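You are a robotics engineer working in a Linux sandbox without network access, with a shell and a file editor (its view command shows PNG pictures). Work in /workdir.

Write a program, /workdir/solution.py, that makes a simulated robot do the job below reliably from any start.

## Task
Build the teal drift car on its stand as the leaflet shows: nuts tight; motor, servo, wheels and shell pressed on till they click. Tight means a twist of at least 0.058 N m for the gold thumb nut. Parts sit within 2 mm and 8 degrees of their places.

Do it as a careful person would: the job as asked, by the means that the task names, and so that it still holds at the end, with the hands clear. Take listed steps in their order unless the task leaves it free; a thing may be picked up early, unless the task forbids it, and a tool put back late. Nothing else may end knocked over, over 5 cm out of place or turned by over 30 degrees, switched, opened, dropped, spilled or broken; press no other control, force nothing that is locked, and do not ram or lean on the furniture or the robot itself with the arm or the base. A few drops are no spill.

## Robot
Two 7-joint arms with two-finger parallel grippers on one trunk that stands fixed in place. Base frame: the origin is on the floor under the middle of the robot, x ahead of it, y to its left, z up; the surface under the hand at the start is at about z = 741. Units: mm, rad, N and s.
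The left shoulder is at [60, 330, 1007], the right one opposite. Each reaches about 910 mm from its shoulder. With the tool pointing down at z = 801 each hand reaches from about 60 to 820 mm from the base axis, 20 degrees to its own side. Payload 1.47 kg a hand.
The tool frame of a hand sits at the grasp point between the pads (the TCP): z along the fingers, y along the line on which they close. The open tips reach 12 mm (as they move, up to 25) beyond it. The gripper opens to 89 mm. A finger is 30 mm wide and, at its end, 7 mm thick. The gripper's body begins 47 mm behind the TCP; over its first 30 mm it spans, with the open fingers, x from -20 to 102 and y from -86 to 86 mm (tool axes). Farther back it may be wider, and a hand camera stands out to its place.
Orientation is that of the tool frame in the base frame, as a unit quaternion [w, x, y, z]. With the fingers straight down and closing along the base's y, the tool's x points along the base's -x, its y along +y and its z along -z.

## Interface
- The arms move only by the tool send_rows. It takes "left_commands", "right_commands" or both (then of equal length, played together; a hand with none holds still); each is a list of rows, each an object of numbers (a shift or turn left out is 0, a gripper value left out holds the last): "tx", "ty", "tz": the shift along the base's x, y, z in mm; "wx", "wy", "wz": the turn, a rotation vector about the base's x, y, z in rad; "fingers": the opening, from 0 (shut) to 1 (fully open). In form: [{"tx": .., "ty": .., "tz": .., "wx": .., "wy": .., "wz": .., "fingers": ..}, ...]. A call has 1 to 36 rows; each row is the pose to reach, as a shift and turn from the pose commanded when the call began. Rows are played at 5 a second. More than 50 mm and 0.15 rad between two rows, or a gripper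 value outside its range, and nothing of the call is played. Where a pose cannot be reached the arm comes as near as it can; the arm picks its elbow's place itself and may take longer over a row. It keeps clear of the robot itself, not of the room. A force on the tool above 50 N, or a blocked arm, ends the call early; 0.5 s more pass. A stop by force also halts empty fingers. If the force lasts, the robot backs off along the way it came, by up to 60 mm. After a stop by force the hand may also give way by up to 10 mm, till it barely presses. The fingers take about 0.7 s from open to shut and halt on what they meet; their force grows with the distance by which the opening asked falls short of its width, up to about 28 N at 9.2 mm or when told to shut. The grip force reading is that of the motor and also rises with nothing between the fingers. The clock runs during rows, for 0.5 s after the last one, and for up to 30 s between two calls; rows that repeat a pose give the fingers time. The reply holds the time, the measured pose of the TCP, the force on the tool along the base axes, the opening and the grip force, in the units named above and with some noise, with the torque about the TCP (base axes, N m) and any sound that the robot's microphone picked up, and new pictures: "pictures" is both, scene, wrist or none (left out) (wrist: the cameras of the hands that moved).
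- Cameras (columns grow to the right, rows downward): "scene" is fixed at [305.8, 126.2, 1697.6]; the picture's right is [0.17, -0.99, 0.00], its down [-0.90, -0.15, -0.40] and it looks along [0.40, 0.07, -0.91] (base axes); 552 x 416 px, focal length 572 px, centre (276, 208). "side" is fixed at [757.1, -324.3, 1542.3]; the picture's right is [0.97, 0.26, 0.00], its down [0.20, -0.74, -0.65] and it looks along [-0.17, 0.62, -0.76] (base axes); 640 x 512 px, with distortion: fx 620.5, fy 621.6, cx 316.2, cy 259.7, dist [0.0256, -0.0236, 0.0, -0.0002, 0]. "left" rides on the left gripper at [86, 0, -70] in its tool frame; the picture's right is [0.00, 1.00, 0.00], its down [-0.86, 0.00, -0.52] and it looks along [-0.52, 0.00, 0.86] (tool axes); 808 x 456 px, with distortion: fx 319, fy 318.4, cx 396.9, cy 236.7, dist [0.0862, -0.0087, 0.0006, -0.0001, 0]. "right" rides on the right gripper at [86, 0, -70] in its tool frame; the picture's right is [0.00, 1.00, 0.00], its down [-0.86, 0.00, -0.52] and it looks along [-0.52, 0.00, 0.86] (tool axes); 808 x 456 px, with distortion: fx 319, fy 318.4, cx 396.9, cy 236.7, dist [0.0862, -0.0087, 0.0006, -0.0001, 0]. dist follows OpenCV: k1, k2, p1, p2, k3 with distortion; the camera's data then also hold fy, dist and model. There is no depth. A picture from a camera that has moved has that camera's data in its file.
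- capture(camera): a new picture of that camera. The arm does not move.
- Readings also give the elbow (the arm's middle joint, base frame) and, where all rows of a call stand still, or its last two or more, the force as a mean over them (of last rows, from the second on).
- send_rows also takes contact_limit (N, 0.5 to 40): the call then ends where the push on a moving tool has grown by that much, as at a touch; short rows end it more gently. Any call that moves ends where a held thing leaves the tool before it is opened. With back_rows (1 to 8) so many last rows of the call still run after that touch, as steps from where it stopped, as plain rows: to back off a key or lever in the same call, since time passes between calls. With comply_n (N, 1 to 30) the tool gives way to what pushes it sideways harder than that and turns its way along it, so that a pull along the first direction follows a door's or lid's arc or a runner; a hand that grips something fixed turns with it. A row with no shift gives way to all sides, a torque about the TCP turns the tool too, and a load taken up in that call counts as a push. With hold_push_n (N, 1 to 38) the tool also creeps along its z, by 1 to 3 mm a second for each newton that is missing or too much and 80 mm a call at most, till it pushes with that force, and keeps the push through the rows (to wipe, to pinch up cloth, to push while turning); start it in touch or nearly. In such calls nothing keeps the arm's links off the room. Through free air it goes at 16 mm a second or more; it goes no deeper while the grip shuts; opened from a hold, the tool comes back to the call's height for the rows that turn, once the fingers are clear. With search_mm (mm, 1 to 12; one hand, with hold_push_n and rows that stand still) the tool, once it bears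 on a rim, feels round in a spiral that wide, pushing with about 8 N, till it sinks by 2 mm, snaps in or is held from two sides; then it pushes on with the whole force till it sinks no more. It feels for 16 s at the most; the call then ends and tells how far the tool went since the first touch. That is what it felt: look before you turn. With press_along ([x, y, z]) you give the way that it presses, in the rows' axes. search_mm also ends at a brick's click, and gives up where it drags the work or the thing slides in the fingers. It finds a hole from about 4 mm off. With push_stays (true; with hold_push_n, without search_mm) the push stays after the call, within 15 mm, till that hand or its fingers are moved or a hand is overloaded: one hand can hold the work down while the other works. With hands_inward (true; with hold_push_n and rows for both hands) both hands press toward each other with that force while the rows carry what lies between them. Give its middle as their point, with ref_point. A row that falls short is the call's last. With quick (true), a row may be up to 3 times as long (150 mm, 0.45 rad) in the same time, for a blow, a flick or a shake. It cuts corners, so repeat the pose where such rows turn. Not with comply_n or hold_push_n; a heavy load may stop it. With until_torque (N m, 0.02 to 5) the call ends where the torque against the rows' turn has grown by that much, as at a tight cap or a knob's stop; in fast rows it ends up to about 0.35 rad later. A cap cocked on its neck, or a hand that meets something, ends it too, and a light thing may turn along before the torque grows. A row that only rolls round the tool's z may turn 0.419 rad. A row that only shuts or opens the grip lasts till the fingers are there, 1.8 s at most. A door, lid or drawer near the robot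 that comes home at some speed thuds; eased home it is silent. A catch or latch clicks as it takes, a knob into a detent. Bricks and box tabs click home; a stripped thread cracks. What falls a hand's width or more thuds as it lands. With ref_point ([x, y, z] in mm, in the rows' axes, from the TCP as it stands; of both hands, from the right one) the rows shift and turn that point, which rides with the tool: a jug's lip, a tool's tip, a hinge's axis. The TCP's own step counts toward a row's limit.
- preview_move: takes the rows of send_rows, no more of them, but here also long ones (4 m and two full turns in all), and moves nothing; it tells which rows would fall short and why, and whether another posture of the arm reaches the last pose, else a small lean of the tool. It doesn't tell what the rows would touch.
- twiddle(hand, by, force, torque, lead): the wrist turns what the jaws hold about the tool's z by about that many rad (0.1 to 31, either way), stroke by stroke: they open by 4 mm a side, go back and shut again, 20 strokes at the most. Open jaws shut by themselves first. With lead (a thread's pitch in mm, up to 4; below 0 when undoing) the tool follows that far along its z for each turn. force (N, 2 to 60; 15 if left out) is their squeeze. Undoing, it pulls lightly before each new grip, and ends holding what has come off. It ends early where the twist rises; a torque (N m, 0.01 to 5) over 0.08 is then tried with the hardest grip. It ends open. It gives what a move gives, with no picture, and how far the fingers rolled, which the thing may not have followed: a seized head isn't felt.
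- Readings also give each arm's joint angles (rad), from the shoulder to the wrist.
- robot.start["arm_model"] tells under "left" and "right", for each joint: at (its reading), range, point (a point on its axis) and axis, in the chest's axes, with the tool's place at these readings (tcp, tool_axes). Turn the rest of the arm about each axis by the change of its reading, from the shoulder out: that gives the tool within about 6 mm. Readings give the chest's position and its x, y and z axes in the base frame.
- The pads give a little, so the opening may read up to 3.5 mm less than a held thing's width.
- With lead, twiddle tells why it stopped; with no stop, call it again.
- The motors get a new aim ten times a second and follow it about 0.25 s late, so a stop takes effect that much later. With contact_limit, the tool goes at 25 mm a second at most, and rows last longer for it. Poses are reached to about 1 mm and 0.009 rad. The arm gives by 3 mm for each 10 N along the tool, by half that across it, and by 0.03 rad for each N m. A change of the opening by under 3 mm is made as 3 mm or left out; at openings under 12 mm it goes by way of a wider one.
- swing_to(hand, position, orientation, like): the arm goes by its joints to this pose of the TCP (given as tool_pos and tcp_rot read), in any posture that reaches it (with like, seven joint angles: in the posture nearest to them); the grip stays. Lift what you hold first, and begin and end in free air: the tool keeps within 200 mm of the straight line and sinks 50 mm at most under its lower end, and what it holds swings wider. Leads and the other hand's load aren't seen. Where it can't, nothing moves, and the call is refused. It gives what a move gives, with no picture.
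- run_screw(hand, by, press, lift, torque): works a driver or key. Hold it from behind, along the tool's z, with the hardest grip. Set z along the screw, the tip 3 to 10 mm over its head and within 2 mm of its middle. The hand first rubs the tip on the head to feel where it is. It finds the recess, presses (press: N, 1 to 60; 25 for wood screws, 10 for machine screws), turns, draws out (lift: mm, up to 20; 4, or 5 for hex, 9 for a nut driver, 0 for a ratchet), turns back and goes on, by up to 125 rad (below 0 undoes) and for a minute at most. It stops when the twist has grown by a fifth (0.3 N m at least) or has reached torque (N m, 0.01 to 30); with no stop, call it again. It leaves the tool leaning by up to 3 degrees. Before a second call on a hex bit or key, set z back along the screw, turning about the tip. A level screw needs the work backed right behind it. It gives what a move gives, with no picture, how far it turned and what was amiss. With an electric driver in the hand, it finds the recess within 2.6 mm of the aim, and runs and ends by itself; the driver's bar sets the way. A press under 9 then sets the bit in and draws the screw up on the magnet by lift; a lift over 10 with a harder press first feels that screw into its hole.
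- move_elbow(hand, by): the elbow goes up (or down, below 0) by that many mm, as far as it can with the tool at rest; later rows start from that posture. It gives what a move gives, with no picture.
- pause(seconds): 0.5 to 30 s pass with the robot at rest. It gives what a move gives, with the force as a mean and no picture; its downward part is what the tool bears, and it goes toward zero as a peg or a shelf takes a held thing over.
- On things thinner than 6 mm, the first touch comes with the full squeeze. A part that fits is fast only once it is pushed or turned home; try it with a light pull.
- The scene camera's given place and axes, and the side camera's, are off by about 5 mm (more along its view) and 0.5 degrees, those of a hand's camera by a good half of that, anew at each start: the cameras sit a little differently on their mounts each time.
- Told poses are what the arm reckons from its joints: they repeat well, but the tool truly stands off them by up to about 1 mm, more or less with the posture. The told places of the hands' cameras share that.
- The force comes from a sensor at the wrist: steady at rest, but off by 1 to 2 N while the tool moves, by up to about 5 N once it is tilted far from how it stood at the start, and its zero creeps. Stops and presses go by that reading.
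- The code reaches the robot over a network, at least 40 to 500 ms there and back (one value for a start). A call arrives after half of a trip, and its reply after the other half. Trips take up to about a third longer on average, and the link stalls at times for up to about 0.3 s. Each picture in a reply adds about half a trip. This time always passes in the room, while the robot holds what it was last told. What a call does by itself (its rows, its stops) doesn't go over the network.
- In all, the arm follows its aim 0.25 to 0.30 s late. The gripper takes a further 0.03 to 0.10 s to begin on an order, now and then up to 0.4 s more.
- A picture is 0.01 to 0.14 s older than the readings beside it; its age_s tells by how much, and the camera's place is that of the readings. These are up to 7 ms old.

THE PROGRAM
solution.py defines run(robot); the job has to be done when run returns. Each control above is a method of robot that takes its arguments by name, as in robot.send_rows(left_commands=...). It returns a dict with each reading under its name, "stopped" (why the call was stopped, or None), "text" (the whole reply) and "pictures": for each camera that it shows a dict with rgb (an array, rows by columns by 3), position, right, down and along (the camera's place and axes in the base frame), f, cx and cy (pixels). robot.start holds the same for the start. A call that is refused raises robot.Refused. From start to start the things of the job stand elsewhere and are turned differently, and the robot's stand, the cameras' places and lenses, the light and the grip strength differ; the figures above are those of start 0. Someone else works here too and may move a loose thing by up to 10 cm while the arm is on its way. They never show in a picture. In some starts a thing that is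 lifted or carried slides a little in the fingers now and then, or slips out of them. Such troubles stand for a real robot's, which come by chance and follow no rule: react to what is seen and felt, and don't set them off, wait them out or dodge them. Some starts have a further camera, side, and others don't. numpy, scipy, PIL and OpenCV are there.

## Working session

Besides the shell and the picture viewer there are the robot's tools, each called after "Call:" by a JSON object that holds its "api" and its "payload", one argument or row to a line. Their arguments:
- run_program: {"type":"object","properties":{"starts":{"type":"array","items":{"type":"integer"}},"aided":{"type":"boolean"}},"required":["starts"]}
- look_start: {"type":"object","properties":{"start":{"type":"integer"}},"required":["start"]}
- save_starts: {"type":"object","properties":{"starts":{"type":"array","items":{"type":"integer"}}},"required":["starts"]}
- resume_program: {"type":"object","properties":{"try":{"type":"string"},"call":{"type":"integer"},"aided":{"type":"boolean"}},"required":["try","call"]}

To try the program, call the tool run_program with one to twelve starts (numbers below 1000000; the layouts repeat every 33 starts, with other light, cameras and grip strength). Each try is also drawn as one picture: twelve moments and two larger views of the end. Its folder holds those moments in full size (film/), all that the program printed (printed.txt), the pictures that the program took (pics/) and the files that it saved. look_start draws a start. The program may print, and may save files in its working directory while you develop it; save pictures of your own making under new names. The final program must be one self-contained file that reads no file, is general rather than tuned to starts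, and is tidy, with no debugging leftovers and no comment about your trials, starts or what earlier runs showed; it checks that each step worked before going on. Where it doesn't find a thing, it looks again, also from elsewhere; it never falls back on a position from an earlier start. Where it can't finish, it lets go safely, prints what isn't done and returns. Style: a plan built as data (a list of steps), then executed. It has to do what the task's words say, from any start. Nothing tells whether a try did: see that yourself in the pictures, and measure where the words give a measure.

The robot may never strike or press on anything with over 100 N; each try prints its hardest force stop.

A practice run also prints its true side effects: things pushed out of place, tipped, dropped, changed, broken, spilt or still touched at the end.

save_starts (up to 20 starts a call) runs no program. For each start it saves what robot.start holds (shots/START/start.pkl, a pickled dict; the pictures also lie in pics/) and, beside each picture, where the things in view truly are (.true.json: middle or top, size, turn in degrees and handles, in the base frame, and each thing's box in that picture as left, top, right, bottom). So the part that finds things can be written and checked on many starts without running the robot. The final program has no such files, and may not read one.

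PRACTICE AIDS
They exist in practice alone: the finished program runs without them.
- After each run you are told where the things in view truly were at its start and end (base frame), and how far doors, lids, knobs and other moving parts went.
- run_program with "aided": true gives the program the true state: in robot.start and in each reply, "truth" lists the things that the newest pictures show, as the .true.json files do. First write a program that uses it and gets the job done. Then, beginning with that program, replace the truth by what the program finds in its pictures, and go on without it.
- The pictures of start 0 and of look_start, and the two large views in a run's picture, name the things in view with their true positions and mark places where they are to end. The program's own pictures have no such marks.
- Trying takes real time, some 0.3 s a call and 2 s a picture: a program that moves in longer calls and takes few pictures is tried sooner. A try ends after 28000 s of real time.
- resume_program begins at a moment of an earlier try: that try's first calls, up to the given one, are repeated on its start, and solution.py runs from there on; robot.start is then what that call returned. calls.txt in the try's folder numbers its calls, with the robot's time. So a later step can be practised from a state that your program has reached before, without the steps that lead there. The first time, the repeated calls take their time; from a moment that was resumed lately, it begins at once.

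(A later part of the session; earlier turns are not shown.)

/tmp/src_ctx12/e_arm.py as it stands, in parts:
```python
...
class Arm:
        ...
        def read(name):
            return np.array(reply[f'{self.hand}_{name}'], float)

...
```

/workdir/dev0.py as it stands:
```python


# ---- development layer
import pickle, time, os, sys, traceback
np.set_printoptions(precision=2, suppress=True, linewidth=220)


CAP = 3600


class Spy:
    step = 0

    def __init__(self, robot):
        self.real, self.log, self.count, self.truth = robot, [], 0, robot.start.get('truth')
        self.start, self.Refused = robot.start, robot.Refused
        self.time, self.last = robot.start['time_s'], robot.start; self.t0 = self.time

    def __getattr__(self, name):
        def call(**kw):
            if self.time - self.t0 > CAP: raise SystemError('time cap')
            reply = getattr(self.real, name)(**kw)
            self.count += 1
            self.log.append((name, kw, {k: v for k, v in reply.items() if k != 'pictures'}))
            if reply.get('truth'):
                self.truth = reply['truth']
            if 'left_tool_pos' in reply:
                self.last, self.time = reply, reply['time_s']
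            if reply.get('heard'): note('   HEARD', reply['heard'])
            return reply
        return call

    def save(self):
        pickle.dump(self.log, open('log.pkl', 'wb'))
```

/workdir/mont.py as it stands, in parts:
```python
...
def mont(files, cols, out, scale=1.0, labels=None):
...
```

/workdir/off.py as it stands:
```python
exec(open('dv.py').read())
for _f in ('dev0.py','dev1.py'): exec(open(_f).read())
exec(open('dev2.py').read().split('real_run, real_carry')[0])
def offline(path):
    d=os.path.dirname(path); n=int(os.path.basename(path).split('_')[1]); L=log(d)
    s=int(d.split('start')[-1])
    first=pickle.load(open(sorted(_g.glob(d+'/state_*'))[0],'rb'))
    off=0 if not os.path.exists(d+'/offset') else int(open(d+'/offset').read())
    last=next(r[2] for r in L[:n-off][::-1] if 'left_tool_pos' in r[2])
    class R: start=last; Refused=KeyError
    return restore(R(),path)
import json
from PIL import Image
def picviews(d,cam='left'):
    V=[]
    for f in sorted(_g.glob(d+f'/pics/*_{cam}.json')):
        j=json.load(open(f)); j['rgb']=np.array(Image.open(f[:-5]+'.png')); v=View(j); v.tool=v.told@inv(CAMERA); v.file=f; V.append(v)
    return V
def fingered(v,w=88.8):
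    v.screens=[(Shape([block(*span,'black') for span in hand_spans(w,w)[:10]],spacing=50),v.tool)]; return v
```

View /workdir/v/m.png

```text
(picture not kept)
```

```bash
cd /workdir && cat src/a_geom.py src/c_calib.py; sed -n '1,92p;120,176p' src/d_kit.py
```

```text
"""Builds the teal drift car on its stand, in the order of the leaflet.

Lengths are mm and angles rad; poses are 4x4 matrices in the base frame unless said otherwise.
The car's frame has x from the bumper to the motor, z up and its origin under the chassis plate.
"""
import heapq
import itertools
import re
from contextlib import suppress
from dataclasses import dataclass, field, replace
from functools import lru_cache

import cv2
import numpy as np
from scipy.spatial.transform import Rotation

X, Y, Z = np.eye(3)
DEG = np.pi / 180


class Trouble(Exception):
    """A step did not go as planned."""


class NoWay(Trouble):
    """The arm cannot get there from where it is."""


class Mishap(Trouble):
    """The part may have fallen or tipped over."""


# ---------------------------------------------------------------- geometry

def rot(vector):
    return cv2.Rodrigues(np.asarray(vector, float))[0]


def rotvec(matrix):
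    return Rotation.from_matrix(matrix[:3, :3]).as_rotvec()


def pose(place=(0, 0, 0), turn=(0, 0, 0)):
    """A pose from a place and a rotation vector or matrix."""
    result = np.eye(4)
    result[:3, :3] = turn if np.ndim(turn) == 2 else rot(turn)
    result[:3, 3] = place
    return result


def inv(frame):
    return pose(-frame[:3, :3].T @ frame[:3, 3], frame[:3, :3].T)


def apply(frame, points):
    return np.asarray(points, float) @ frame[:3, :3].T + frame[:3, 3]


def shifted(frame, by):
    return pose(by) @ frame


def nudged(frame, step):
    """The pose after a small step in its own axes: three mm, then three hundredths of a rad."""
    return frame @ pose(step[:3], np.asarray(step[3:6]) / 100)


def step_between(first, second):
    relative = inv(first) @ second
    return np.r_[relative[:3, 3], 100 * rotvec(relative)]


def gap(first, second):
    """Distance and angle between two poses."""
    step = step_between(first, second)
    return np.linalg.norm(step[:3]), np.linalg.norm(step[3:]) / 100


def unit(vectors):
    return vectors / (np.linalg.norm(vectors, axis=-1, keepdims=True) + 1e-12)


def orthonormal(matrix):
    left, _, right = np.linalg.svd(matrix)
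    return left @ right


def heading(direction):
    return np.arctan2(direction[1], direction[0])


# ---------------------------------------------------------------- shapes

@dataclass
class Solid:
    """A convex prism given by its two end faces, corner by corner. A curved one shows no edges between them."""
    ends: np.ndarray
    colour: str
    curved: bool = False

    def at(self, frame):
        return Solid(apply(frame, self.ends), self.colour, self.curved)

    def planes(self):
        """Outward normals and offsets of the side faces, then of the two end faces."""
        first, second = self.ends
        normals = np.vstack([np.cross(np.roll(first, -1, 0) - first, second - first),
                             [np.cross(end - end.mean(0), np.roll(end, -1, 0) - end).sum(0) for end in self.ends]])
        anchors = np.vstack([first, self.ends[:, 0]])
        normals = unit(normals * np.sign(((anchors - self.ends.mean((0, 1))) * normals).sum(1))[:, None])
        return normals, (normals * anchors).sum(1)


@dataclass
class Patch:
    """A hole or a window in a surface: its outline, the way that it faces, the colour round it (none where its
    edge is nothing to go by) and the colour in it, if that is known."""
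    outline: np.ndarray
    normal: np.ndarray
    colour: str = None
    within: str = None

    def at(self, frame):
        return replace(self, outline=apply(frame, self.outline), normal=frame[:3, :3] @ self.normal)


def prism(outline, span, colour, axis=2, curved=False):
    """An outline drawn out along an axis; the outline is in the two axes that follow that one."""
    ends = [np.c_[outline, np.full(len(outline), level)] for level in span]
    return Solid(np.roll(np.array(ends, float), axis + 1, axis=2), colour, curved)


def block(xs, ys, zs, colour):
    return prism([(xs[0], ys[0]), (xs[1], ys[0]), (xs[1], ys[1]), (xs[0], ys[1])], zs, colour)


def circle(centre, radius, axis, sides):
    angles = (np.arange(sides) + 0.5) * 2 * np.pi / sides
    return np.roll(centre, -axis - 1)[:2] + radius * np.c_[np.cos(angles), np.sin(angles)]


def rod(centre, radius, span, colour, axis=2):
    """A cylinder along an axis; the centre's own coordinate on that axis is not used."""
    return prism(circle(centre, radius, axis, 24 if radius > 3.5 else 12), span, colour, axis, True)


def disc(centre, radius, normal, colour):
    """A round patch that faces along one of the axes."""
    axis = int(np.argmax(abs(normal)))
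    return Patch(prism(circle(centre, radius, axis, 16), [centre[axis]], colour, axis).ends[0], normal, colour)


def slab(half_x, half_y, radius, zs, colour):
    """A plate with rounded corners."""
    angles = np.linspace(0, np.pi / 2, 5)
    arcs = [np.array([sx * (half_x - radius), sy * (half_y - radius)])
            + radius * np.c_[np.cos(angles + k * np.pi / 2), np.sin(angles + k * np.pi / 2)]
            for k, (sx, sy) in enumerate(((1, 1), (-1, 1), (-1, -1), (1, -1)))]
    return prism(np.vstack(arcs), zs, colour, 2, True)


def both(half):
    return -half, half


class Shape:
    """Solids and patches with points sampled along their edges. `blurred` solids have no edges to go by."""

    def __init__(self, solids, patches=(), blurred=(), spacing=1.0):
        self.sharp, self.patches, self.blurred = list(solids), list(patches), list(blurred)
        self.solids = self.sharp + self.blurred
        self.planes = [solid.planes() for solid in self.solids]
        self.corners = np.vstack([solid.ends.reshape(-1, 3) for solid in self.solids])
        edges = []
        for solid, (normals, _) in zip(self.sharp, self.planes):
            (first, second), paint = solid.ends, (solid.colour, solid.ends.mean((0, 1)))
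            for k in range(len(first)):
                after = (k + 1) % len(first)
                edges += [(first[k], first[after], normals[k], normals[-2], False, *paint),
                          (second[k], second[after], normals[k], normals[-1], False, *paint),
                          (first[k], second[k], normals[k], normals[k - 1], solid.curved, *paint)]
        for patch in self.patches:
            edges += [(start, stop, patch.normal, 0 * X, False, patch.colour, start + stop - patch.outline.mean(0))
                      for start, stop in zip(patch.outline, np.roll(patch.outline, -1, 0)) if patch.colour]
        starts, stops, left, right, soft, colours, insides = (np.array(column) for column in zip(*edges))
        counts = np.maximum(1, np.round(np.linalg.norm(stops - starts, axis=1) / spacing)).astype(int)
        edge = np.repeat(np.arange(len(edges)), counts)
        share = np.concatenate([(np.arange(count) + 0.5) / count for count in counts])
        self.points = starts[edge] + share[:, None] * (stops - starts)[edge]
        self.tangents, self.soft = unit(stops - starts)[edge], soft[edge]
        self.normals = np.stack([left, right], 1)[edge]
        self.colours, self.insides = colours[edge], insides[edge]

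    def hides(self, points, eye):
        """Which of the points lie behind or inside a solid, seen from the eye."""
        hidden = np.zeros(len(points), bool)
        rays = eye - points
        for normals, offsets in self.planes:
            rate, room = rays @ normals.T, offsets - 0.05 - points @ normals.T
            reach = room / np.where(abs(rate) < 1e-9, 1e-9, rate)
            enter = np.where(rate < 0, reach, 0).max(1)
            hidden |= np.maximum(enter, 0) < np.where(rate >= 0, reach, 1).min(1)
        return hidden

    def seen_edges(self, eye):
        """The edge samples that show from the eye, and which of them are on an outline."""
        facing = np.einsum('nkc,nc->nk', self.normals, unit(eye - self.points))
        facing = facing > np.where(self.normals[:, 1].any(1), 0.03, 0.3)[:, None]
        outline = facing[:, 0] ^ facing[:, 1]
        index = np.flatnonzero(outline | (facing[:, 0] & ~self.soft))
        index = index[~self.hides(self.points[index], eye)]
        return index, outline[index]


# ---------------------------------------------------------------- the hand cameras' mounts

def grid_rays(view, level):
    """For base x and y, the rays (camera axes) to points on the mat's grid lines that cross that axis."""
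    mat = cv2.medianBlur(view.rgb, 9).astype(np.float32)
    grey = mat.mean(2)
    even = ((grey > 0.6 * np.percentile(grey, 80)) & (np.ptp(mat, axis=2) < 0.3 * grey)
            & (cv2.morphologyEx(grey, cv2.MORPH_GRADIENT, np.ones((7, 7))) < 0.12 * grey))
    ridge = even * (grey - cv2.GaussianBlur(view.rgb.astype(np.float32).mean(2), (0, 0), 0.7)) / (grey + 1)
    across, along = np.meshgrid(np.arange(-280, 280, 0.5), np.arange(-280, 280, 1.0))
    rays = []
    for offsets in ((across, along), (along, across)):
        points = np.stack([*offsets, 0 * along], -1) + [view.eye[0], view.eye[1], level]
        pixels = view.project(points).astype(np.float32)
        bands = cv2.remap(ridge, pixels[..., 0], pixels[..., 1], cv2.INTER_LINEAR).reshape(-1, 14, 1120)
        least = bands.reshape(-1, 2, 7, 1120).mean(2).min(1)
        bands, middles = bands.mean(1), points.reshape(-1, 14, 1120, 3).mean(1)
        row, column = np.nonzero(((bands == cv2.dilate(bands, np.ones((1, 21)))) & (least > 0.012))[:, 1:-1])
        before, peak, after = (bands[row, column + k] for k in range(3))
        share = 0.5 * (before - after) / np.minimum(before - 2 * peak + after, -1e-9)
        found = middles[row, column + 1] + share[:, None] * (middles[0, 1] - middles[0, 0])
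        rays.append(unit(apply(inv(view.frame), found)))
    return rays


def calibrate(views, level):
    """Finds how a hand camera sits off its told pose, from views of the mat's grid at about that level.

    Returns the correction, the mat's level and how many of the points found lie on the grid.
    """
    rays = [grid_rays(view, level) for view in views]
    middle = np.mean([view.eye for view in views], axis=0)

    def on_mat(values):
        frames = [nudged(view.told, values[:6]) for view in views]
        lines = []
        for axis in range(2):
            ways = np.vstack([found[axis] @ frame[:3, :3].T for found, frame in zip(rays, frames)])
            eyes = np.repeat([frame[:3, 3] for frame in frames], [len(found[axis]) for found in rays], axis=0)
            points = eyes + ways * ((level + values[6] - eyes[:, 2]) / ways[:, 2])[:, None] - middle
            lines.append(points @ rot(Z * values[7] / 100)[:, axis])
        return lines

    def residuals(values):
        return np.concatenate([(places - first + spacing / 2) % spacing - spacing / 2 for places, first, spacing
                               in zip(on_mat(values), values[8:10], values[10:12])])

    values, spacings = np.zeros(12), np.arange(44, 58, 0.1)
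    for axis, places in enumerate(on_mat(values)):
        waves = np.exp(2j * np.pi * places / spacings[:, None]).sum(1)
        best = abs(waves).argmax()
        values[[8 + axis, 10 + axis]] = spacings[best] * np.angle(waves[best]) / (2 * np.pi), spacings[best]
    stiffness = np.diag(np.r_[np.full(3, 1 / 3 ** 2), np.full(3, 1 / 0.6 ** 2), 1 / 1.5 ** 2, 1, np.full(4, 1e-6)])
    for tolerance in np.geomspace(6, 0.3, 12):
        errors, slopes = jacobian(lambda step: residuals(values + step), 12)
        weighted = slopes.T * (abs(slopes) < 1e3).all(1) / (1 + (errors / tolerance) ** 2) ** 2 / tolerance ** 2
        values -= np.linalg.solve(weighted @ slopes + stiffness, weighted @ errors + stiffness @ values)
    return nudged(np.eye(4), values[:6]), level + values[6], int((abs(residuals(values)) < 0.4).sum())


# ---------------------------------------------------------------- the kit

@dataclass
class Grip:
    """Two opposite faces of a part: the axis across them, where they lie on it, points spread over them,
    how far beyond their middle the finger tips may reach, and by how many degrees the pads may lean on them."""
    axis: int
    span: tuple
    face: np.ndarray
    depths: tuple
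    leans: tuple

    @property
    def width(self):
        return self.span[1] - self.span[0]

    @property
    def area(self):
        return np.sort(np.ptp(self.face, axis=0))[1:].prod()


def flat_grip(axis, span, first, second, depths=(-1, 0, 1, 2, 3, 4.5, 6, 8), leans=(0,)):
    """Faces that cover these ranges of the two axes after the grip's axis."""
    a, b = np.meshgrid(*(np.linspace(low, high, 17)[1::2] for low, high in (first, second)))
    return Grip(axis, span, np.roll(np.c_[a.ravel(), b.ravel(), np.full(64, np.mean(span))], axis + 1, axis=1),
                depths, leans)


UPRIGHT, OVER = pose(), pose(turn=X * np.pi)
SIDES, ENDS = ([pose(turn=s * axis * np.pi / 2) for s in (1, -1)] for axis in (X, Y))


@dataclass(eq=False)
class Kind:
    """A kind of part. Its frame has z up as it is to sit; the first grip is the one to fit it with."""
    name: str
    colour: str
    shape: Shape
    spans: list
    grips: list = ()
    spins: int = 1
    rests: tuple = (UPRIGHT,)

    def turns(self):
        """The turns about z that leave the part as it was."""
        return np.array([pose(turn=Z * 2 * np.pi * k / self.spins) for k in range(self.spins)])

    @property
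    def middle(self):
        return Z * (self.shape.corners.min(0) + self.shape.corners.max(0)) / 2

    @property
    def size(self):
        return np.ptp(self.shape.corners, axis=0).max()

    @property
    def area(self):
        return np.sort(np.ptp(self.shape.corners, axis=0))[1:].prod()

    def turned_over(self, frame):
        return frame @ pose(2 * self.middle, X * np.pi)

    def apart(self, first, second):
        """How far two poses of the part differ: at its middle, and in angle."""
        turns = inv(first) @ second @ self.turns()
        cosine = (np.trace(turns[:, :3, :3], axis1=1, axis2=2).max() - 1) / 2 if self.spins < 3 else turns[0, 2, 2]
        return np.linalg.norm(apply(first, self.middle) - apply(second, self.middle)), np.arccos(np.clip(cosine, -1, 1))


def brick(name, colour, half_x, half_y, height, radius, patches=()):
    xs, ys, zs = both(half_x), both(half_y), (0, height)
    grips = [flat_grip(0, xs, both(half_y - radius / 2), zs), flat_grip(1, ys, zs, both(half_x - radius))]
    return Kind(name, colour, Shape([slab(half_x, half_y, radius, zs, colour)], patches), [(xs, ys, zs)], grips, 2,
                (UPRIGHT, OVER, SIDES[0], ENDS[0]))


def arc(start, middle, stop):
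    share = np.linspace(-1, 1, 7)[:-1, None]
    start, middle, stop = np.array([start, middle, stop], float)
    return middle + share * (stop - start) / 2 + share ** 2 * ((start + stop) / 2 - middle)


def pane(front, side, rear, nose, tail):
    """A window across the shell, from three points of its right edge and the middles of its other two."""
    front, side, rear, mirror = np.array([front, side, rear, (1, -1, 1)], float)
    outline = [arc(front * mirror, nose, front), arc(front, side, rear), arc(rear, tail, rear * mirror),
               arc(rear * mirror, side * mirror, front * mirror)]
    return Patch(np.vstack(outline), unit(np.cross(rear - front, Y)), 'teal')


    solids += [rod((x, 0, 0), 2.7, (14.9, 24.6), 'black') for x in POSTS]
    for x in STUDS:
        solids += [rod((x, 0, 0), 3.27, (FLOOR, SHOULDER), 'azure'), rod((x, 0, 0), 2, (SHOULDER, 22.6), 'metal')]
    for s in (-1, 1):
        solids += [block((-72.4, -61.5), (s * 14.9, s * 16.9), (0, FLOOR), 'black'),
                   block((-17.2, 21.35), (s * 14.9, s * 25), (0, FLOOR), 'black'),
                   block((-21.1, 25.1), (s * 25.5, s * 29), (-4, 3.3), 'metal'),
                   rod((-67.55, s * 10, 0), 1.5, (FLOOR, 12.2), 'metal')]
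        for x in AXLES:
            solids += [block((x - 2.3, x + 2.3), (s * 16.2, s * 19), (2.6, 14.8), 'azure'),
                       rod((x, 0, AXLE_Z), 3.8, (s * 19, s * 21.5), 'metal', 1),
                       rod((x, 0, AXLE_Z), 1.35, (s * 21.5, s * 26.8), 'metal', 1)]
    return solids + [rod((53.2, 0, 9.25), 7.1, (-15, -13), 'metal', 1)]


def spans_of(solids):
    return [tuple(zip(solid.ends.min((0, 1)), solid.ends.max((0, 1)))) for solid in solids]


FLOOR, SHOULDER, AXLE_Z = 1.86, 13.57, 9.38
POSTS, STUDS, AXLES = (-46.04, 49.44), (-19.06, 27.42), (-46.03, 44.97)
SPRINGS = [((x - 7, x + 3), both(16), (2, 16)) for x in AXLES]
STAND = [((-56, 60), both(36.5), (-55, -49.5)), ((-28, 32), both(11.5), (-49, 0)), ((-21.1, 25.1), both(29), (-5, 0))]
CHASSIS = Kind('chassis', 'black', Shape(chassis_solids(), [], [block(*span, 'metal') for span in STAND], 1.5),
               spans_of(chassis_solids()) + SPRINGS + STAND)

MOTOR = Kind('motor', 'orange',
             Shape([block(both(11.83), both(7.38), (0, 3.84), 'black'), rod((0, 0, 8.83), 7.02, both(11.41), 'orange', 0),
                    rod((0, 0, 8.83), 2.74, (13.94, 16.23), 'gold', 0)]),
             [(both(11.8), both(7.4), (0, 15.9)), ((11.8, 16.2), both(2.8), (6, 11.6))],
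             [flat_grip(0, (-11.41, 16.23), both(2.3), (6.5, 11.1)), flat_grip(1, both(7.2), (1, 9.5), both(11))],
             rests=(UPRIGHT, OVER, *SIDES, ENDS[1]))
SERVO = Kind('servo', 'blue',
             Shape([block(both(11.28), both(5.19), (0, 12.47), 'blue'), rod((5.79, 0, 0), 4.38, (12.83, 14.27), 'white')]),
             [(both(11.3), both(5.3), (0, 12.5)), ((1.4, 10.2), both(4.4), (12.5, 14.3))],
             [flat_grip(0, both(11.3), both(5), (0, 12.4)), flat_grip(1, both(5.3), (0, 12.4), both(11))],
             rests=(UPRIGHT, OVER, *SIDES, *ENDS))
CONTROLLER = replace(brick('speed controller', 'green', 12.9, 7.06, 10.85, 0.9),
                     shape=Shape([slab(12.9, 7.06, 0.9, (0, 8.86), 'green')], [],
                                 [block((x - 0.6, x + 0.6), both(6.8), (8.86, 10.85), 'green')
                                  for x in np.linspace(-11.2, 11.2, 9)]))
BATTERY = brick('battery', 'yellow', 21.35, 7.2, 10.3, 1.3)
BUMPER = brick('bumper', 'pink', 20.95, 4.96, 9.76, 3.4, [disc((x, 0, 9.77), 1.89, Z, 'pink') for x in both(10)])
DECK = Kind('top deck', 'red',
            Shape([slab(28.08, 8.02, 4, (0, 1.6), 'red')], [disc((x, 0, 1.61), 2.2, Z, 'red') for x in both(23.15)]),
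            [(both(28), both(8), (0, 1.6))],
            [flat_grip(0, both(28.08), both(4), (0, 1.6), (1.2, 3.5, 4.5, 6)),
             flat_grip(1, both(8), (0, 1.6), both(12), (1.2, 3, 3.7, 4.5))], 2,
            (UPRIGHT, pose(11.05 * Z)))
NUT = Kind('nut', 'gold', Shape([rod((0, 0, 0), 6.4, (3, 11.77), 'gold'), rod((0, 0, 0), 4.75, (0, 3), 'gold')],
                                [disc((0, 0, 11.78), 1.93, Z, 'black'), disc((0, 0, -0.01), 1.93, -Z, 'black')]),
           [(both(6.4), both(4.5), (0, 11.8)), (both(4.5), both(6.4), (0, 11.8))],
           [flat_grip(0, both(6.4), both(2), (3, 11.8))], 24, (UPRIGHT, OVER, SIDES[0]))
WHEEL = Kind('wheel', 'black', Shape([rod((0, 0, 0), 12.25, both(4.25), 'black')], [disc(4.26 * way, 10.2, way, 'black') for way in (Z, -Z)]),
             [(both(12.5), both(6), both(4.5)), (both(6), both(12.5), both(4.5)), (both(10), both(10), both(4.5))],
             [flat_grip(0, both(12.5), both(2.5), both(4))], 24, (SIDES[0], UPRIGHT, OVER))
SHELL = Kind('shell', 'teal', shell_shape(), [(both(78), both(30), (0, 32)), ((-25, 55), both(25), (32, 43))],
```

```bash
cd /workdir && ls *.png 2>/dev/null | head; ls runs | head -20; ls runs/00[1-4]*/pics | head -40; cat runs/001*/printed.txt | head -20
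```

```text
003_start0
004_start1
005_start9
006_start9
007_start27
008_start9
009_start9
010_start9
011_start9
012_start10
013_start43
014_start2
015_start2
016_start43
017_start0
017_start1
017_start10
017_start11
017_start2
017_start3
runs/003_start0/pics:
000_left.json
000_left.png
000_right.json
000_right.png
000_scene.json
000_scene.png
000_side.json
000_side.png
004_left.json
004_left.png
006_left.json
006_left.png
009_left.json
009_left.png
011_left.json
011_left.png
013_left.json
013_left.png
016_left.json
016_left.png
018_left.json
018_left.png
022_left.json
022_left.png
024_left.json
024_left.png
027_left.json
027_left.png
029_left.json
029_left.png
032_left.json
032_left.png

runs/004_start1/pics:
000_left.json
000_left.png
000_right.json
000_right.png
000_scene.jsoncat: 'runs/001*/printed.txt': No such file or directory
```

```bash
cd /workdir && python - <<'EOF'
exec(open('off.py').read())
F=sorted(_g.glob('runs/003_start0/pics/*_left.png'))
mont([cv2.resize(cv2.imread(f),None,fx=.5,fy=.5) for f in F],4,'v/m.png',labels=[f[-12:-9] for f in F])
EOF
```

```text
(no output)
```

View /workdir/v/m.png

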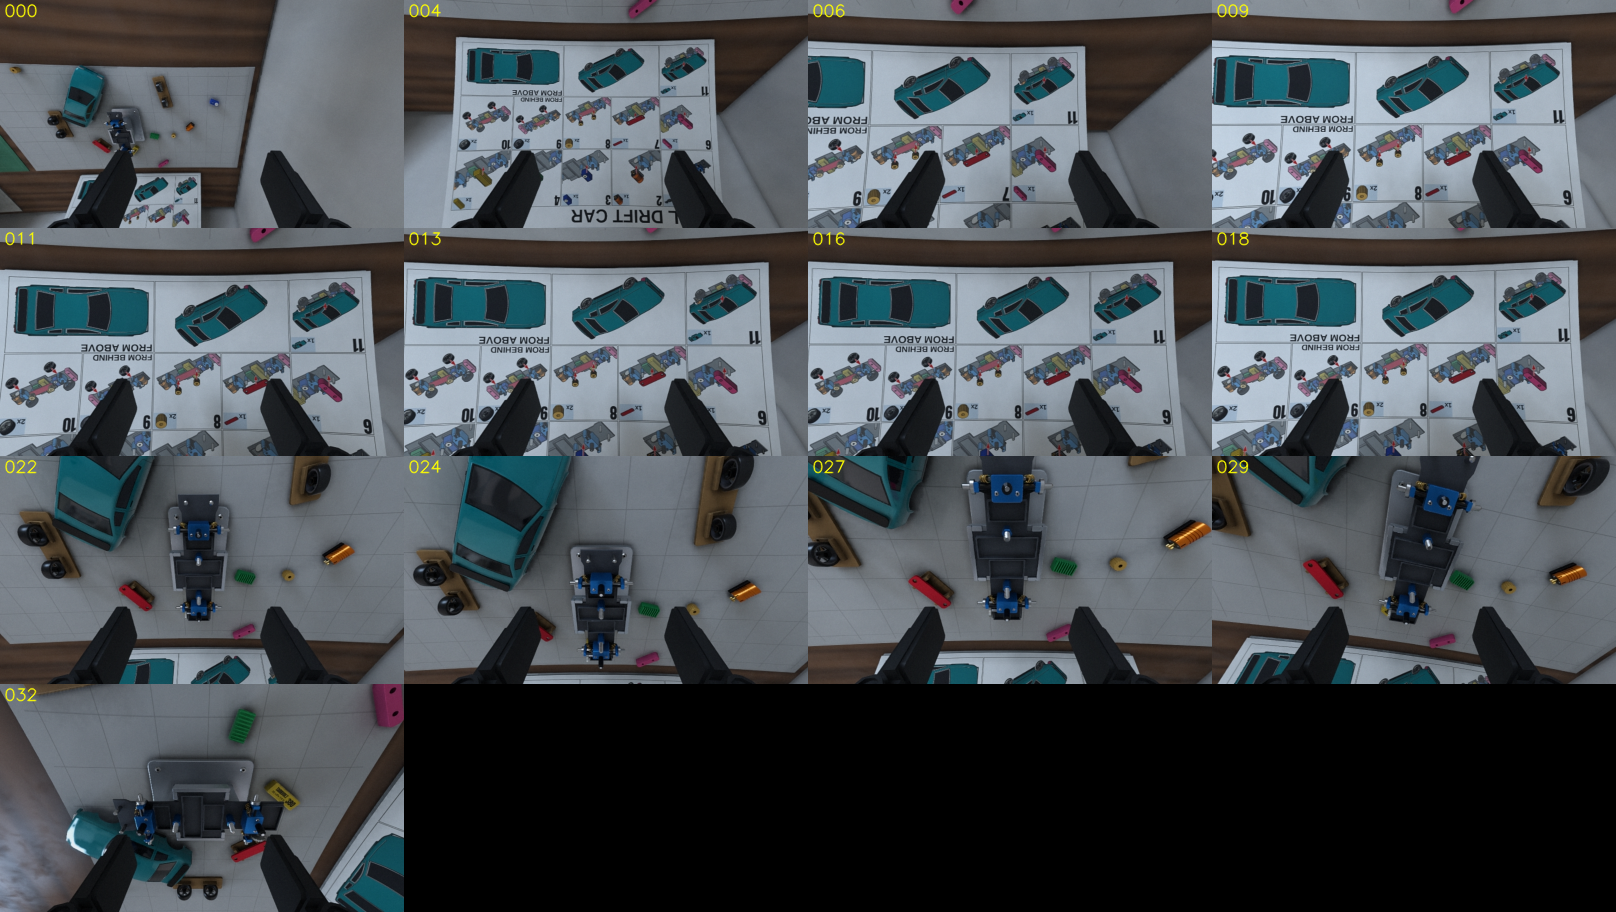

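```bash
cd /workdir && python - <<'EOF'
exec(open('off.py').read())
a=cv2.imread('runs/003_start0/pics/004_left.png')[180:440,90:640][::-1,::-1]
b=cv2.imread('runs/003_start0/pics/013_left.png')[200:456,0:760][::-1,::-1]
mont([cv2.resize(gam(a,.8),None,fx=2.7,fy=2.7,interpolation=cv2.INTER_CUBIC),cv2.resize(gam(b,.8),None,fx=2,fy=2,interpolation=cv2.INTER_CUBIC)],1,'v/m.png')
EOF
```

```text
(no output)
```

View /workdir/v/m.png

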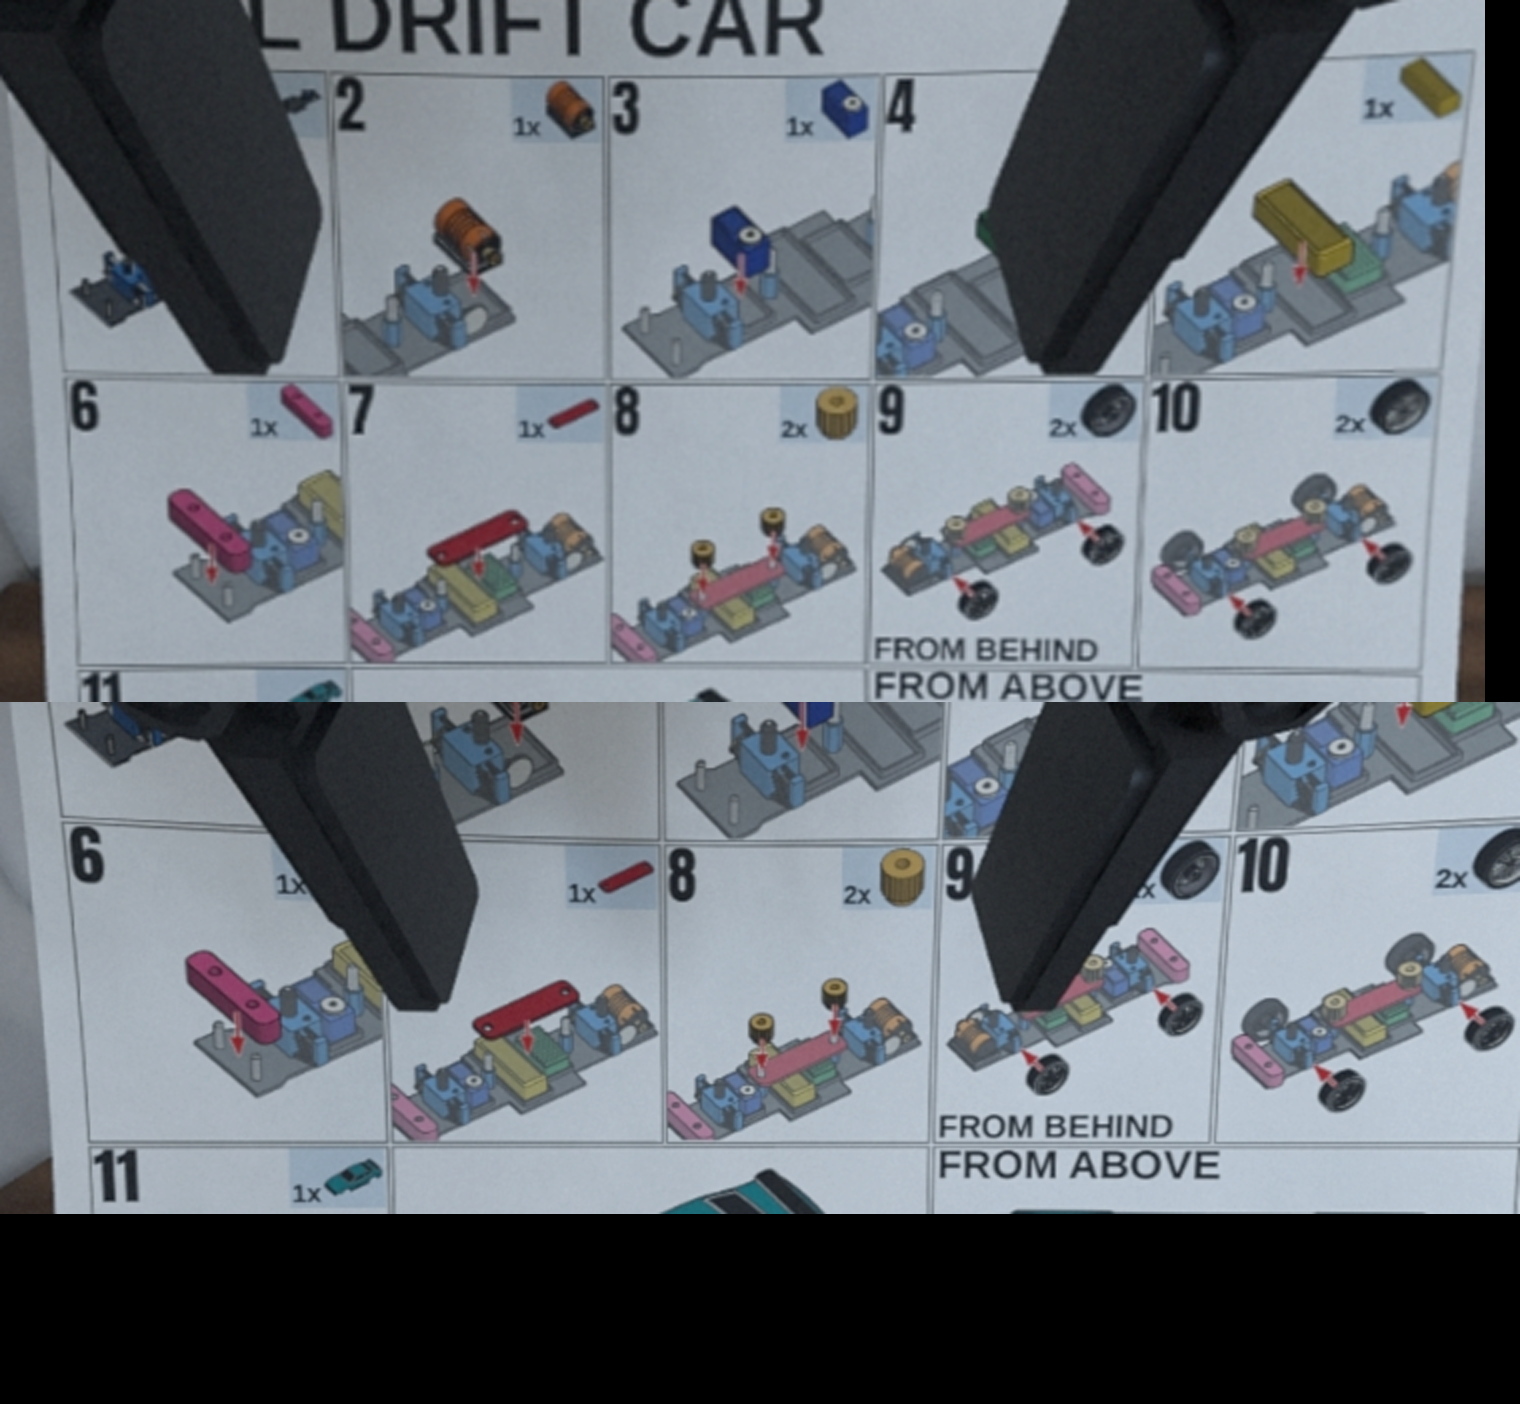

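```bash
cd /workdir && cat > final.sh <<'EOF'
#!/bin/bash
cd /workdir; cat src/*.py | grep -v '# DEV$' > solution.py
EOF
chmod +x final.sh; ./final.sh; wc solution.py; grep -n "DEV\|note(\|keep(\|checkpoint\|fmt(" solution.py; awk 'length>120' solution.py | wc -l; awk 'length>130 {print NR": "length}' solution.py | tr '\n' ' '; python -m pyflakes solution.py 2>&1 | head; python - <<'EOF'
import ast,collections
src=open('solution.py').read(); tree=ast.parse(src)
loads=collections.Counter(n.id for n in ast.walk(tree) if isinstance(n,ast.Name) and isinstance(n.ctx,ast.Load))
attrs=collections.Counter(n.attr for n in ast.walk(tree) if isinstance(n,ast.Attribute) and isinstance(n.ctx,ast.Load))
for n in tree.body:
    if isinstance(n,(ast.FunctionDef,ast.ClassDef)) and not loads[n.name]: print('unused',n.name)
    if isinstance(n,ast.Assign):
        for t in ast.walk(n):
            if isinstance(t,ast.Name) and isinstance(t.ctx,ast.Store) and not loads[t.id]: print('unused',t.id)
    if isinstance(n,ast.ClassDef):
        for m in n.body:
            if isinstance(m,ast.FunctionDef) and not attrs[m.name] and not m.name.startswith('__'): print('unused method',n.name,m.name)
for n in ast.walk(tree):
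    if isinstance(n,ast.Attribute) and isinstance(n.ctx,ast.Store) and not attrs[n.attr]: print('unused attr',n.attr,n.lineno)
    if isinstance(n,ast.FunctionDef):
        st={t.id for t in ast.walk(n) if isinstance(t,ast.Name) and isinstance(t.ctx,ast.Store)}|{a.arg for a in n.args.args}|{h.name for h in ast.walk(n) if isinstance(h,ast.ExceptHandler) and h.name}
        ld={t.id for t in ast.walk(n) if isinstance(t,ast.Name) and isinstance(t.ctx,ast.Load)}
        u=st-ld-{'_','self'}
        if u: print('unused local',n.name,n.lineno,u)
EOF
```

```text
  2295  14959 120238 solution.py
799:        self.note(robot.start)
802:    def note(self, reply):
813:            self.note(getattr(self.robot, control)(**arguments))
39
558: 137 623: 142 1398: 138 1509: 137 1656: 131 1860: 142 2030: 145 2041: 131 2104: 135 2272: 131 2273: 132 
python3.13: No module named pyflakes
unused local travel 1702 {'trouble'}
unused local take 1922 {'share', 'before'}
unused local inspect 2091 {'share'}
unused attr torque 808
```

```bash
cd /workdir && awk 'length>120 && !/# DEV$/ {print FILENAME":"FNR": "$0}' src/*.py | sed 's/src\///'
```

```text
b_view.py:111:     normals *= np.where(((view.project(apply(frame, shape.insides[index])) - pixels) * normals).sum(1) > 0, -1, 1)[:, None]
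d_kit.py:97:     body = [(-76, 1, 25, 23, 14), (-62, 0, 28, 26, 22), (-31, 0, 29, 28, 27.5), (58, 0, 29, 27, 30), (76, 4, 27, 26, 30)]
d_kit.py:108:         patches += [Patch(np.array([(-22, 27, 27.5), (0, 21.5, 37.5), (30, 22, 37), (42, 27, 28.5)]) * (1, s, 1), unit(s * Y + 0.6 * Z))]
d_kit.py:147:              Shape([block(both(11.83), both(7.38), (0, 3.84), 'black'), rod((0, 0, 8.83), 7.02, both(11.41), 'orange', 0),
d_kit.py:153:              Shape([block(both(11.28), both(5.19), (0, 12.47), 'blue'), rod((5.79, 0, 0), 4.38, (12.83, 14.27), 'white')]),
d_kit.py:173: WHEEL = Kind('wheel', 'black', Shape([rod((0, 0, 0), 12.25, both(4.25), 'black')], [disc(4.26 * way, 10.2, way, 'black') for way in (Z, -Z)]),
f_plan.py:311:         poses = [pose(point, rot(X * tilt * DEG) @ rot(Z * yaw * DEG) @ FINGERS_DOWN) @ pose((offset, 0, 0.5 - tip_depth(0)))
f_plan.py:319:     return stances(arm, room, thing, thing.frame[None], np.array(poses), costs, hand_spans(0, 0), 6 * out + np.outer(lifts, Z))
f_plan.py:347:                           costs + penalty + 0.3 * aside.any(), hand_spans(grip.width, opening), aside=aside, window=window)
f_plan.py:384:     return pose(place - (turn @ kind.middle) * [1, 1, 0] + Z * (rest[2, 3] - (kind.shape.corners @ turn[2]).min()), turn)
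f_plan.py:418:         frames = np.array([laid(kind, leaning, place + fall * Z, yaw * DEG) for place, _ in spots for yaw in range(0, 360, 30)])
f_plan.py:421:         options = stances(arm, room, thing, frames, grasp_poses[chosen], costs[chosen, None] + extra + penalty, spans, window=0)
f_plan.py:422:         found = sorted(found + [replace(stance, settles=penalty > 0) for stance in options[:1]], key=lambda stance: stance.cost)
f_plan.py:429:     pitches, offsets = (range(-180, 180, 5), range(-14, 15, 2)) if thorough else (range(-180, 180, 10), range(-10, 11, 5))
f_plan.py:447:     way = np.array([up * Z - share * travel * frame[:3, 1] for share, up in ((0.3, 0), (0.6, 0), (1, 0), (1, 20), (1, HOVER))])
f_plan.py:465:         poses, costs = grasps(thing.kind, flat_grip(1, [ys[0] + SHOVE - 6.5] * 2, zs, xs), range(-60, 61, 15), range(-15, 16, 5))
f_plan.py:481:                       @ pose(-Z * tip_depth(0)) for pitch in (0, -20, 20) for lean in (0, -20, 20) for roll in (0, np.pi)])
f_plan.py:482:     found = [stance for arm in arms for stance in shove_stances(arm, room, thing, frame, poses, np.zeros(len(poses)), SHOVE + 25)]
f_plan.py:502:     tools = tools[(obstacles.clearance(hand_spans(WIDEST, WIDEST), tools) > 12) & (unit((tools @ CAMERA)[:, :3, 3] - place)[:, 2] > 0.45)]
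g_find.py:97:             _, _, stats, centres = cv2.connectedComponentsWithStats(cv2.morphologyEx(mask, cv2.MORPH_CLOSE, np.ones((4, 4))))
g_find.py:100:             found += [(share, view, place) for share, place in zip(shares[1:], places[1:]) if min(0.2, 300 / self.kind.area) < share < 3]
g_find.py:110:             found.append((best, shifted(frame, view.on_level(view.project(middle) + at - reach, middle[2])[0] - middle)))
g_find.py:114:         """The part in each of these turns, moved within reach of a place to where it fits the views best; best first."""
g_find.py:123:                 total += self.evidence(view, frame, far)[0][shift[:, 1] + far, shift[:, 0] + far] / view.scale(place) ** 2
g_find.py:248:     nearby = [rot(0.2 * np.array(way)) for way in itertools.product((0, -1, 1), (0, -1, 1), (0, -1, 1)[:1 + 2 * (kind.spins < 3)])]
g_find.py:249:     for frame in search.unlike(search.placed(place, orientations(kind, 30), max(12, 0.3 * kind.size), views, room.level - 2), 5):
g_find.py:250:         frame = search.placed(apply(frame, kind.middle), [frame[:3, :3] @ turn for turn in nearby], 4, views, room.level - 2)[0]
h_steps.py:20: STOCK = {SHELL: 1, DECK: 1, RACK: 2, REST: 1, BATTERY: 1, BUMPER: 1, CONTROLLER: 1, SERVO: 1, MOTOR: 1, NUT: 2, WHEEL: 4}
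h_steps.py:74:         return self.pictures(arm, self.stops(arm, [shifted(tool, self.room.car[:3, 3]) for tool in sights])) if sights else []
h_steps.py:114:                                     reaches=(4, 3, 2, 1.5, 1.2)) for x in (-2.5, 0, 2.5) for y in (-5, -2.5, 0, 2.5, 5)),
h_steps.py:195:             starts = [thing.frame] + [about @ pose(turn=Z * np.pi) @ inv(about) @ thing.frame] * (kind.spins == 1 and kind not in self.fallen)
h_steps.py:215:         car, share = fit_edges(views, CHASSIS.shape, self.room.car, (0.5, 0.5, 0.3, 0.2, 0.2, 0.7), screens, (4, 3, 2, 1.5))
h_steps.py:235:     """The pose of a held thing: about as it was gripped or, where that shows clearly, slid or turned between the pads."""
h_steps.py:380:                 options = (relocation(self.arms, room, thing, rest, thorough) for thorough in (False, True)[:2 - bool(takes)] for thing in things
h_steps.py:392:         options = sorted((stance for thing in things for stance in shoves(self.arms, room, thing)), key=lambda stance: stance.cost)
h_steps.py:459:             if shown > LEAST_EVIDENCE and distance / leeway < (2.5 if sights else 1.5) and angle / leeway < (8 if sights else 6) * DEG:
h_steps.py:634:     Step('press the motor in', Seat(MOTOR, across_car(62.47), 3.5, 2.7), after=Builder.press_home, proud=1.4, point=(0, 0, 15.85)),
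h_steps.py:635:     Step('press the servo in', Seat(SERVO, across_car(-32.07), 3.5, 2.7), after=Builder.press_home, proud=1.4, point=(2, 0, 14.27)),
h_steps.py:648:     Step('press the shell on', Seat(SHELL, pose((-2.1, 0, 4)), 14, 6, offsets=(0, -8, 8)), held=Builder.push_home, leeway=2)]
```

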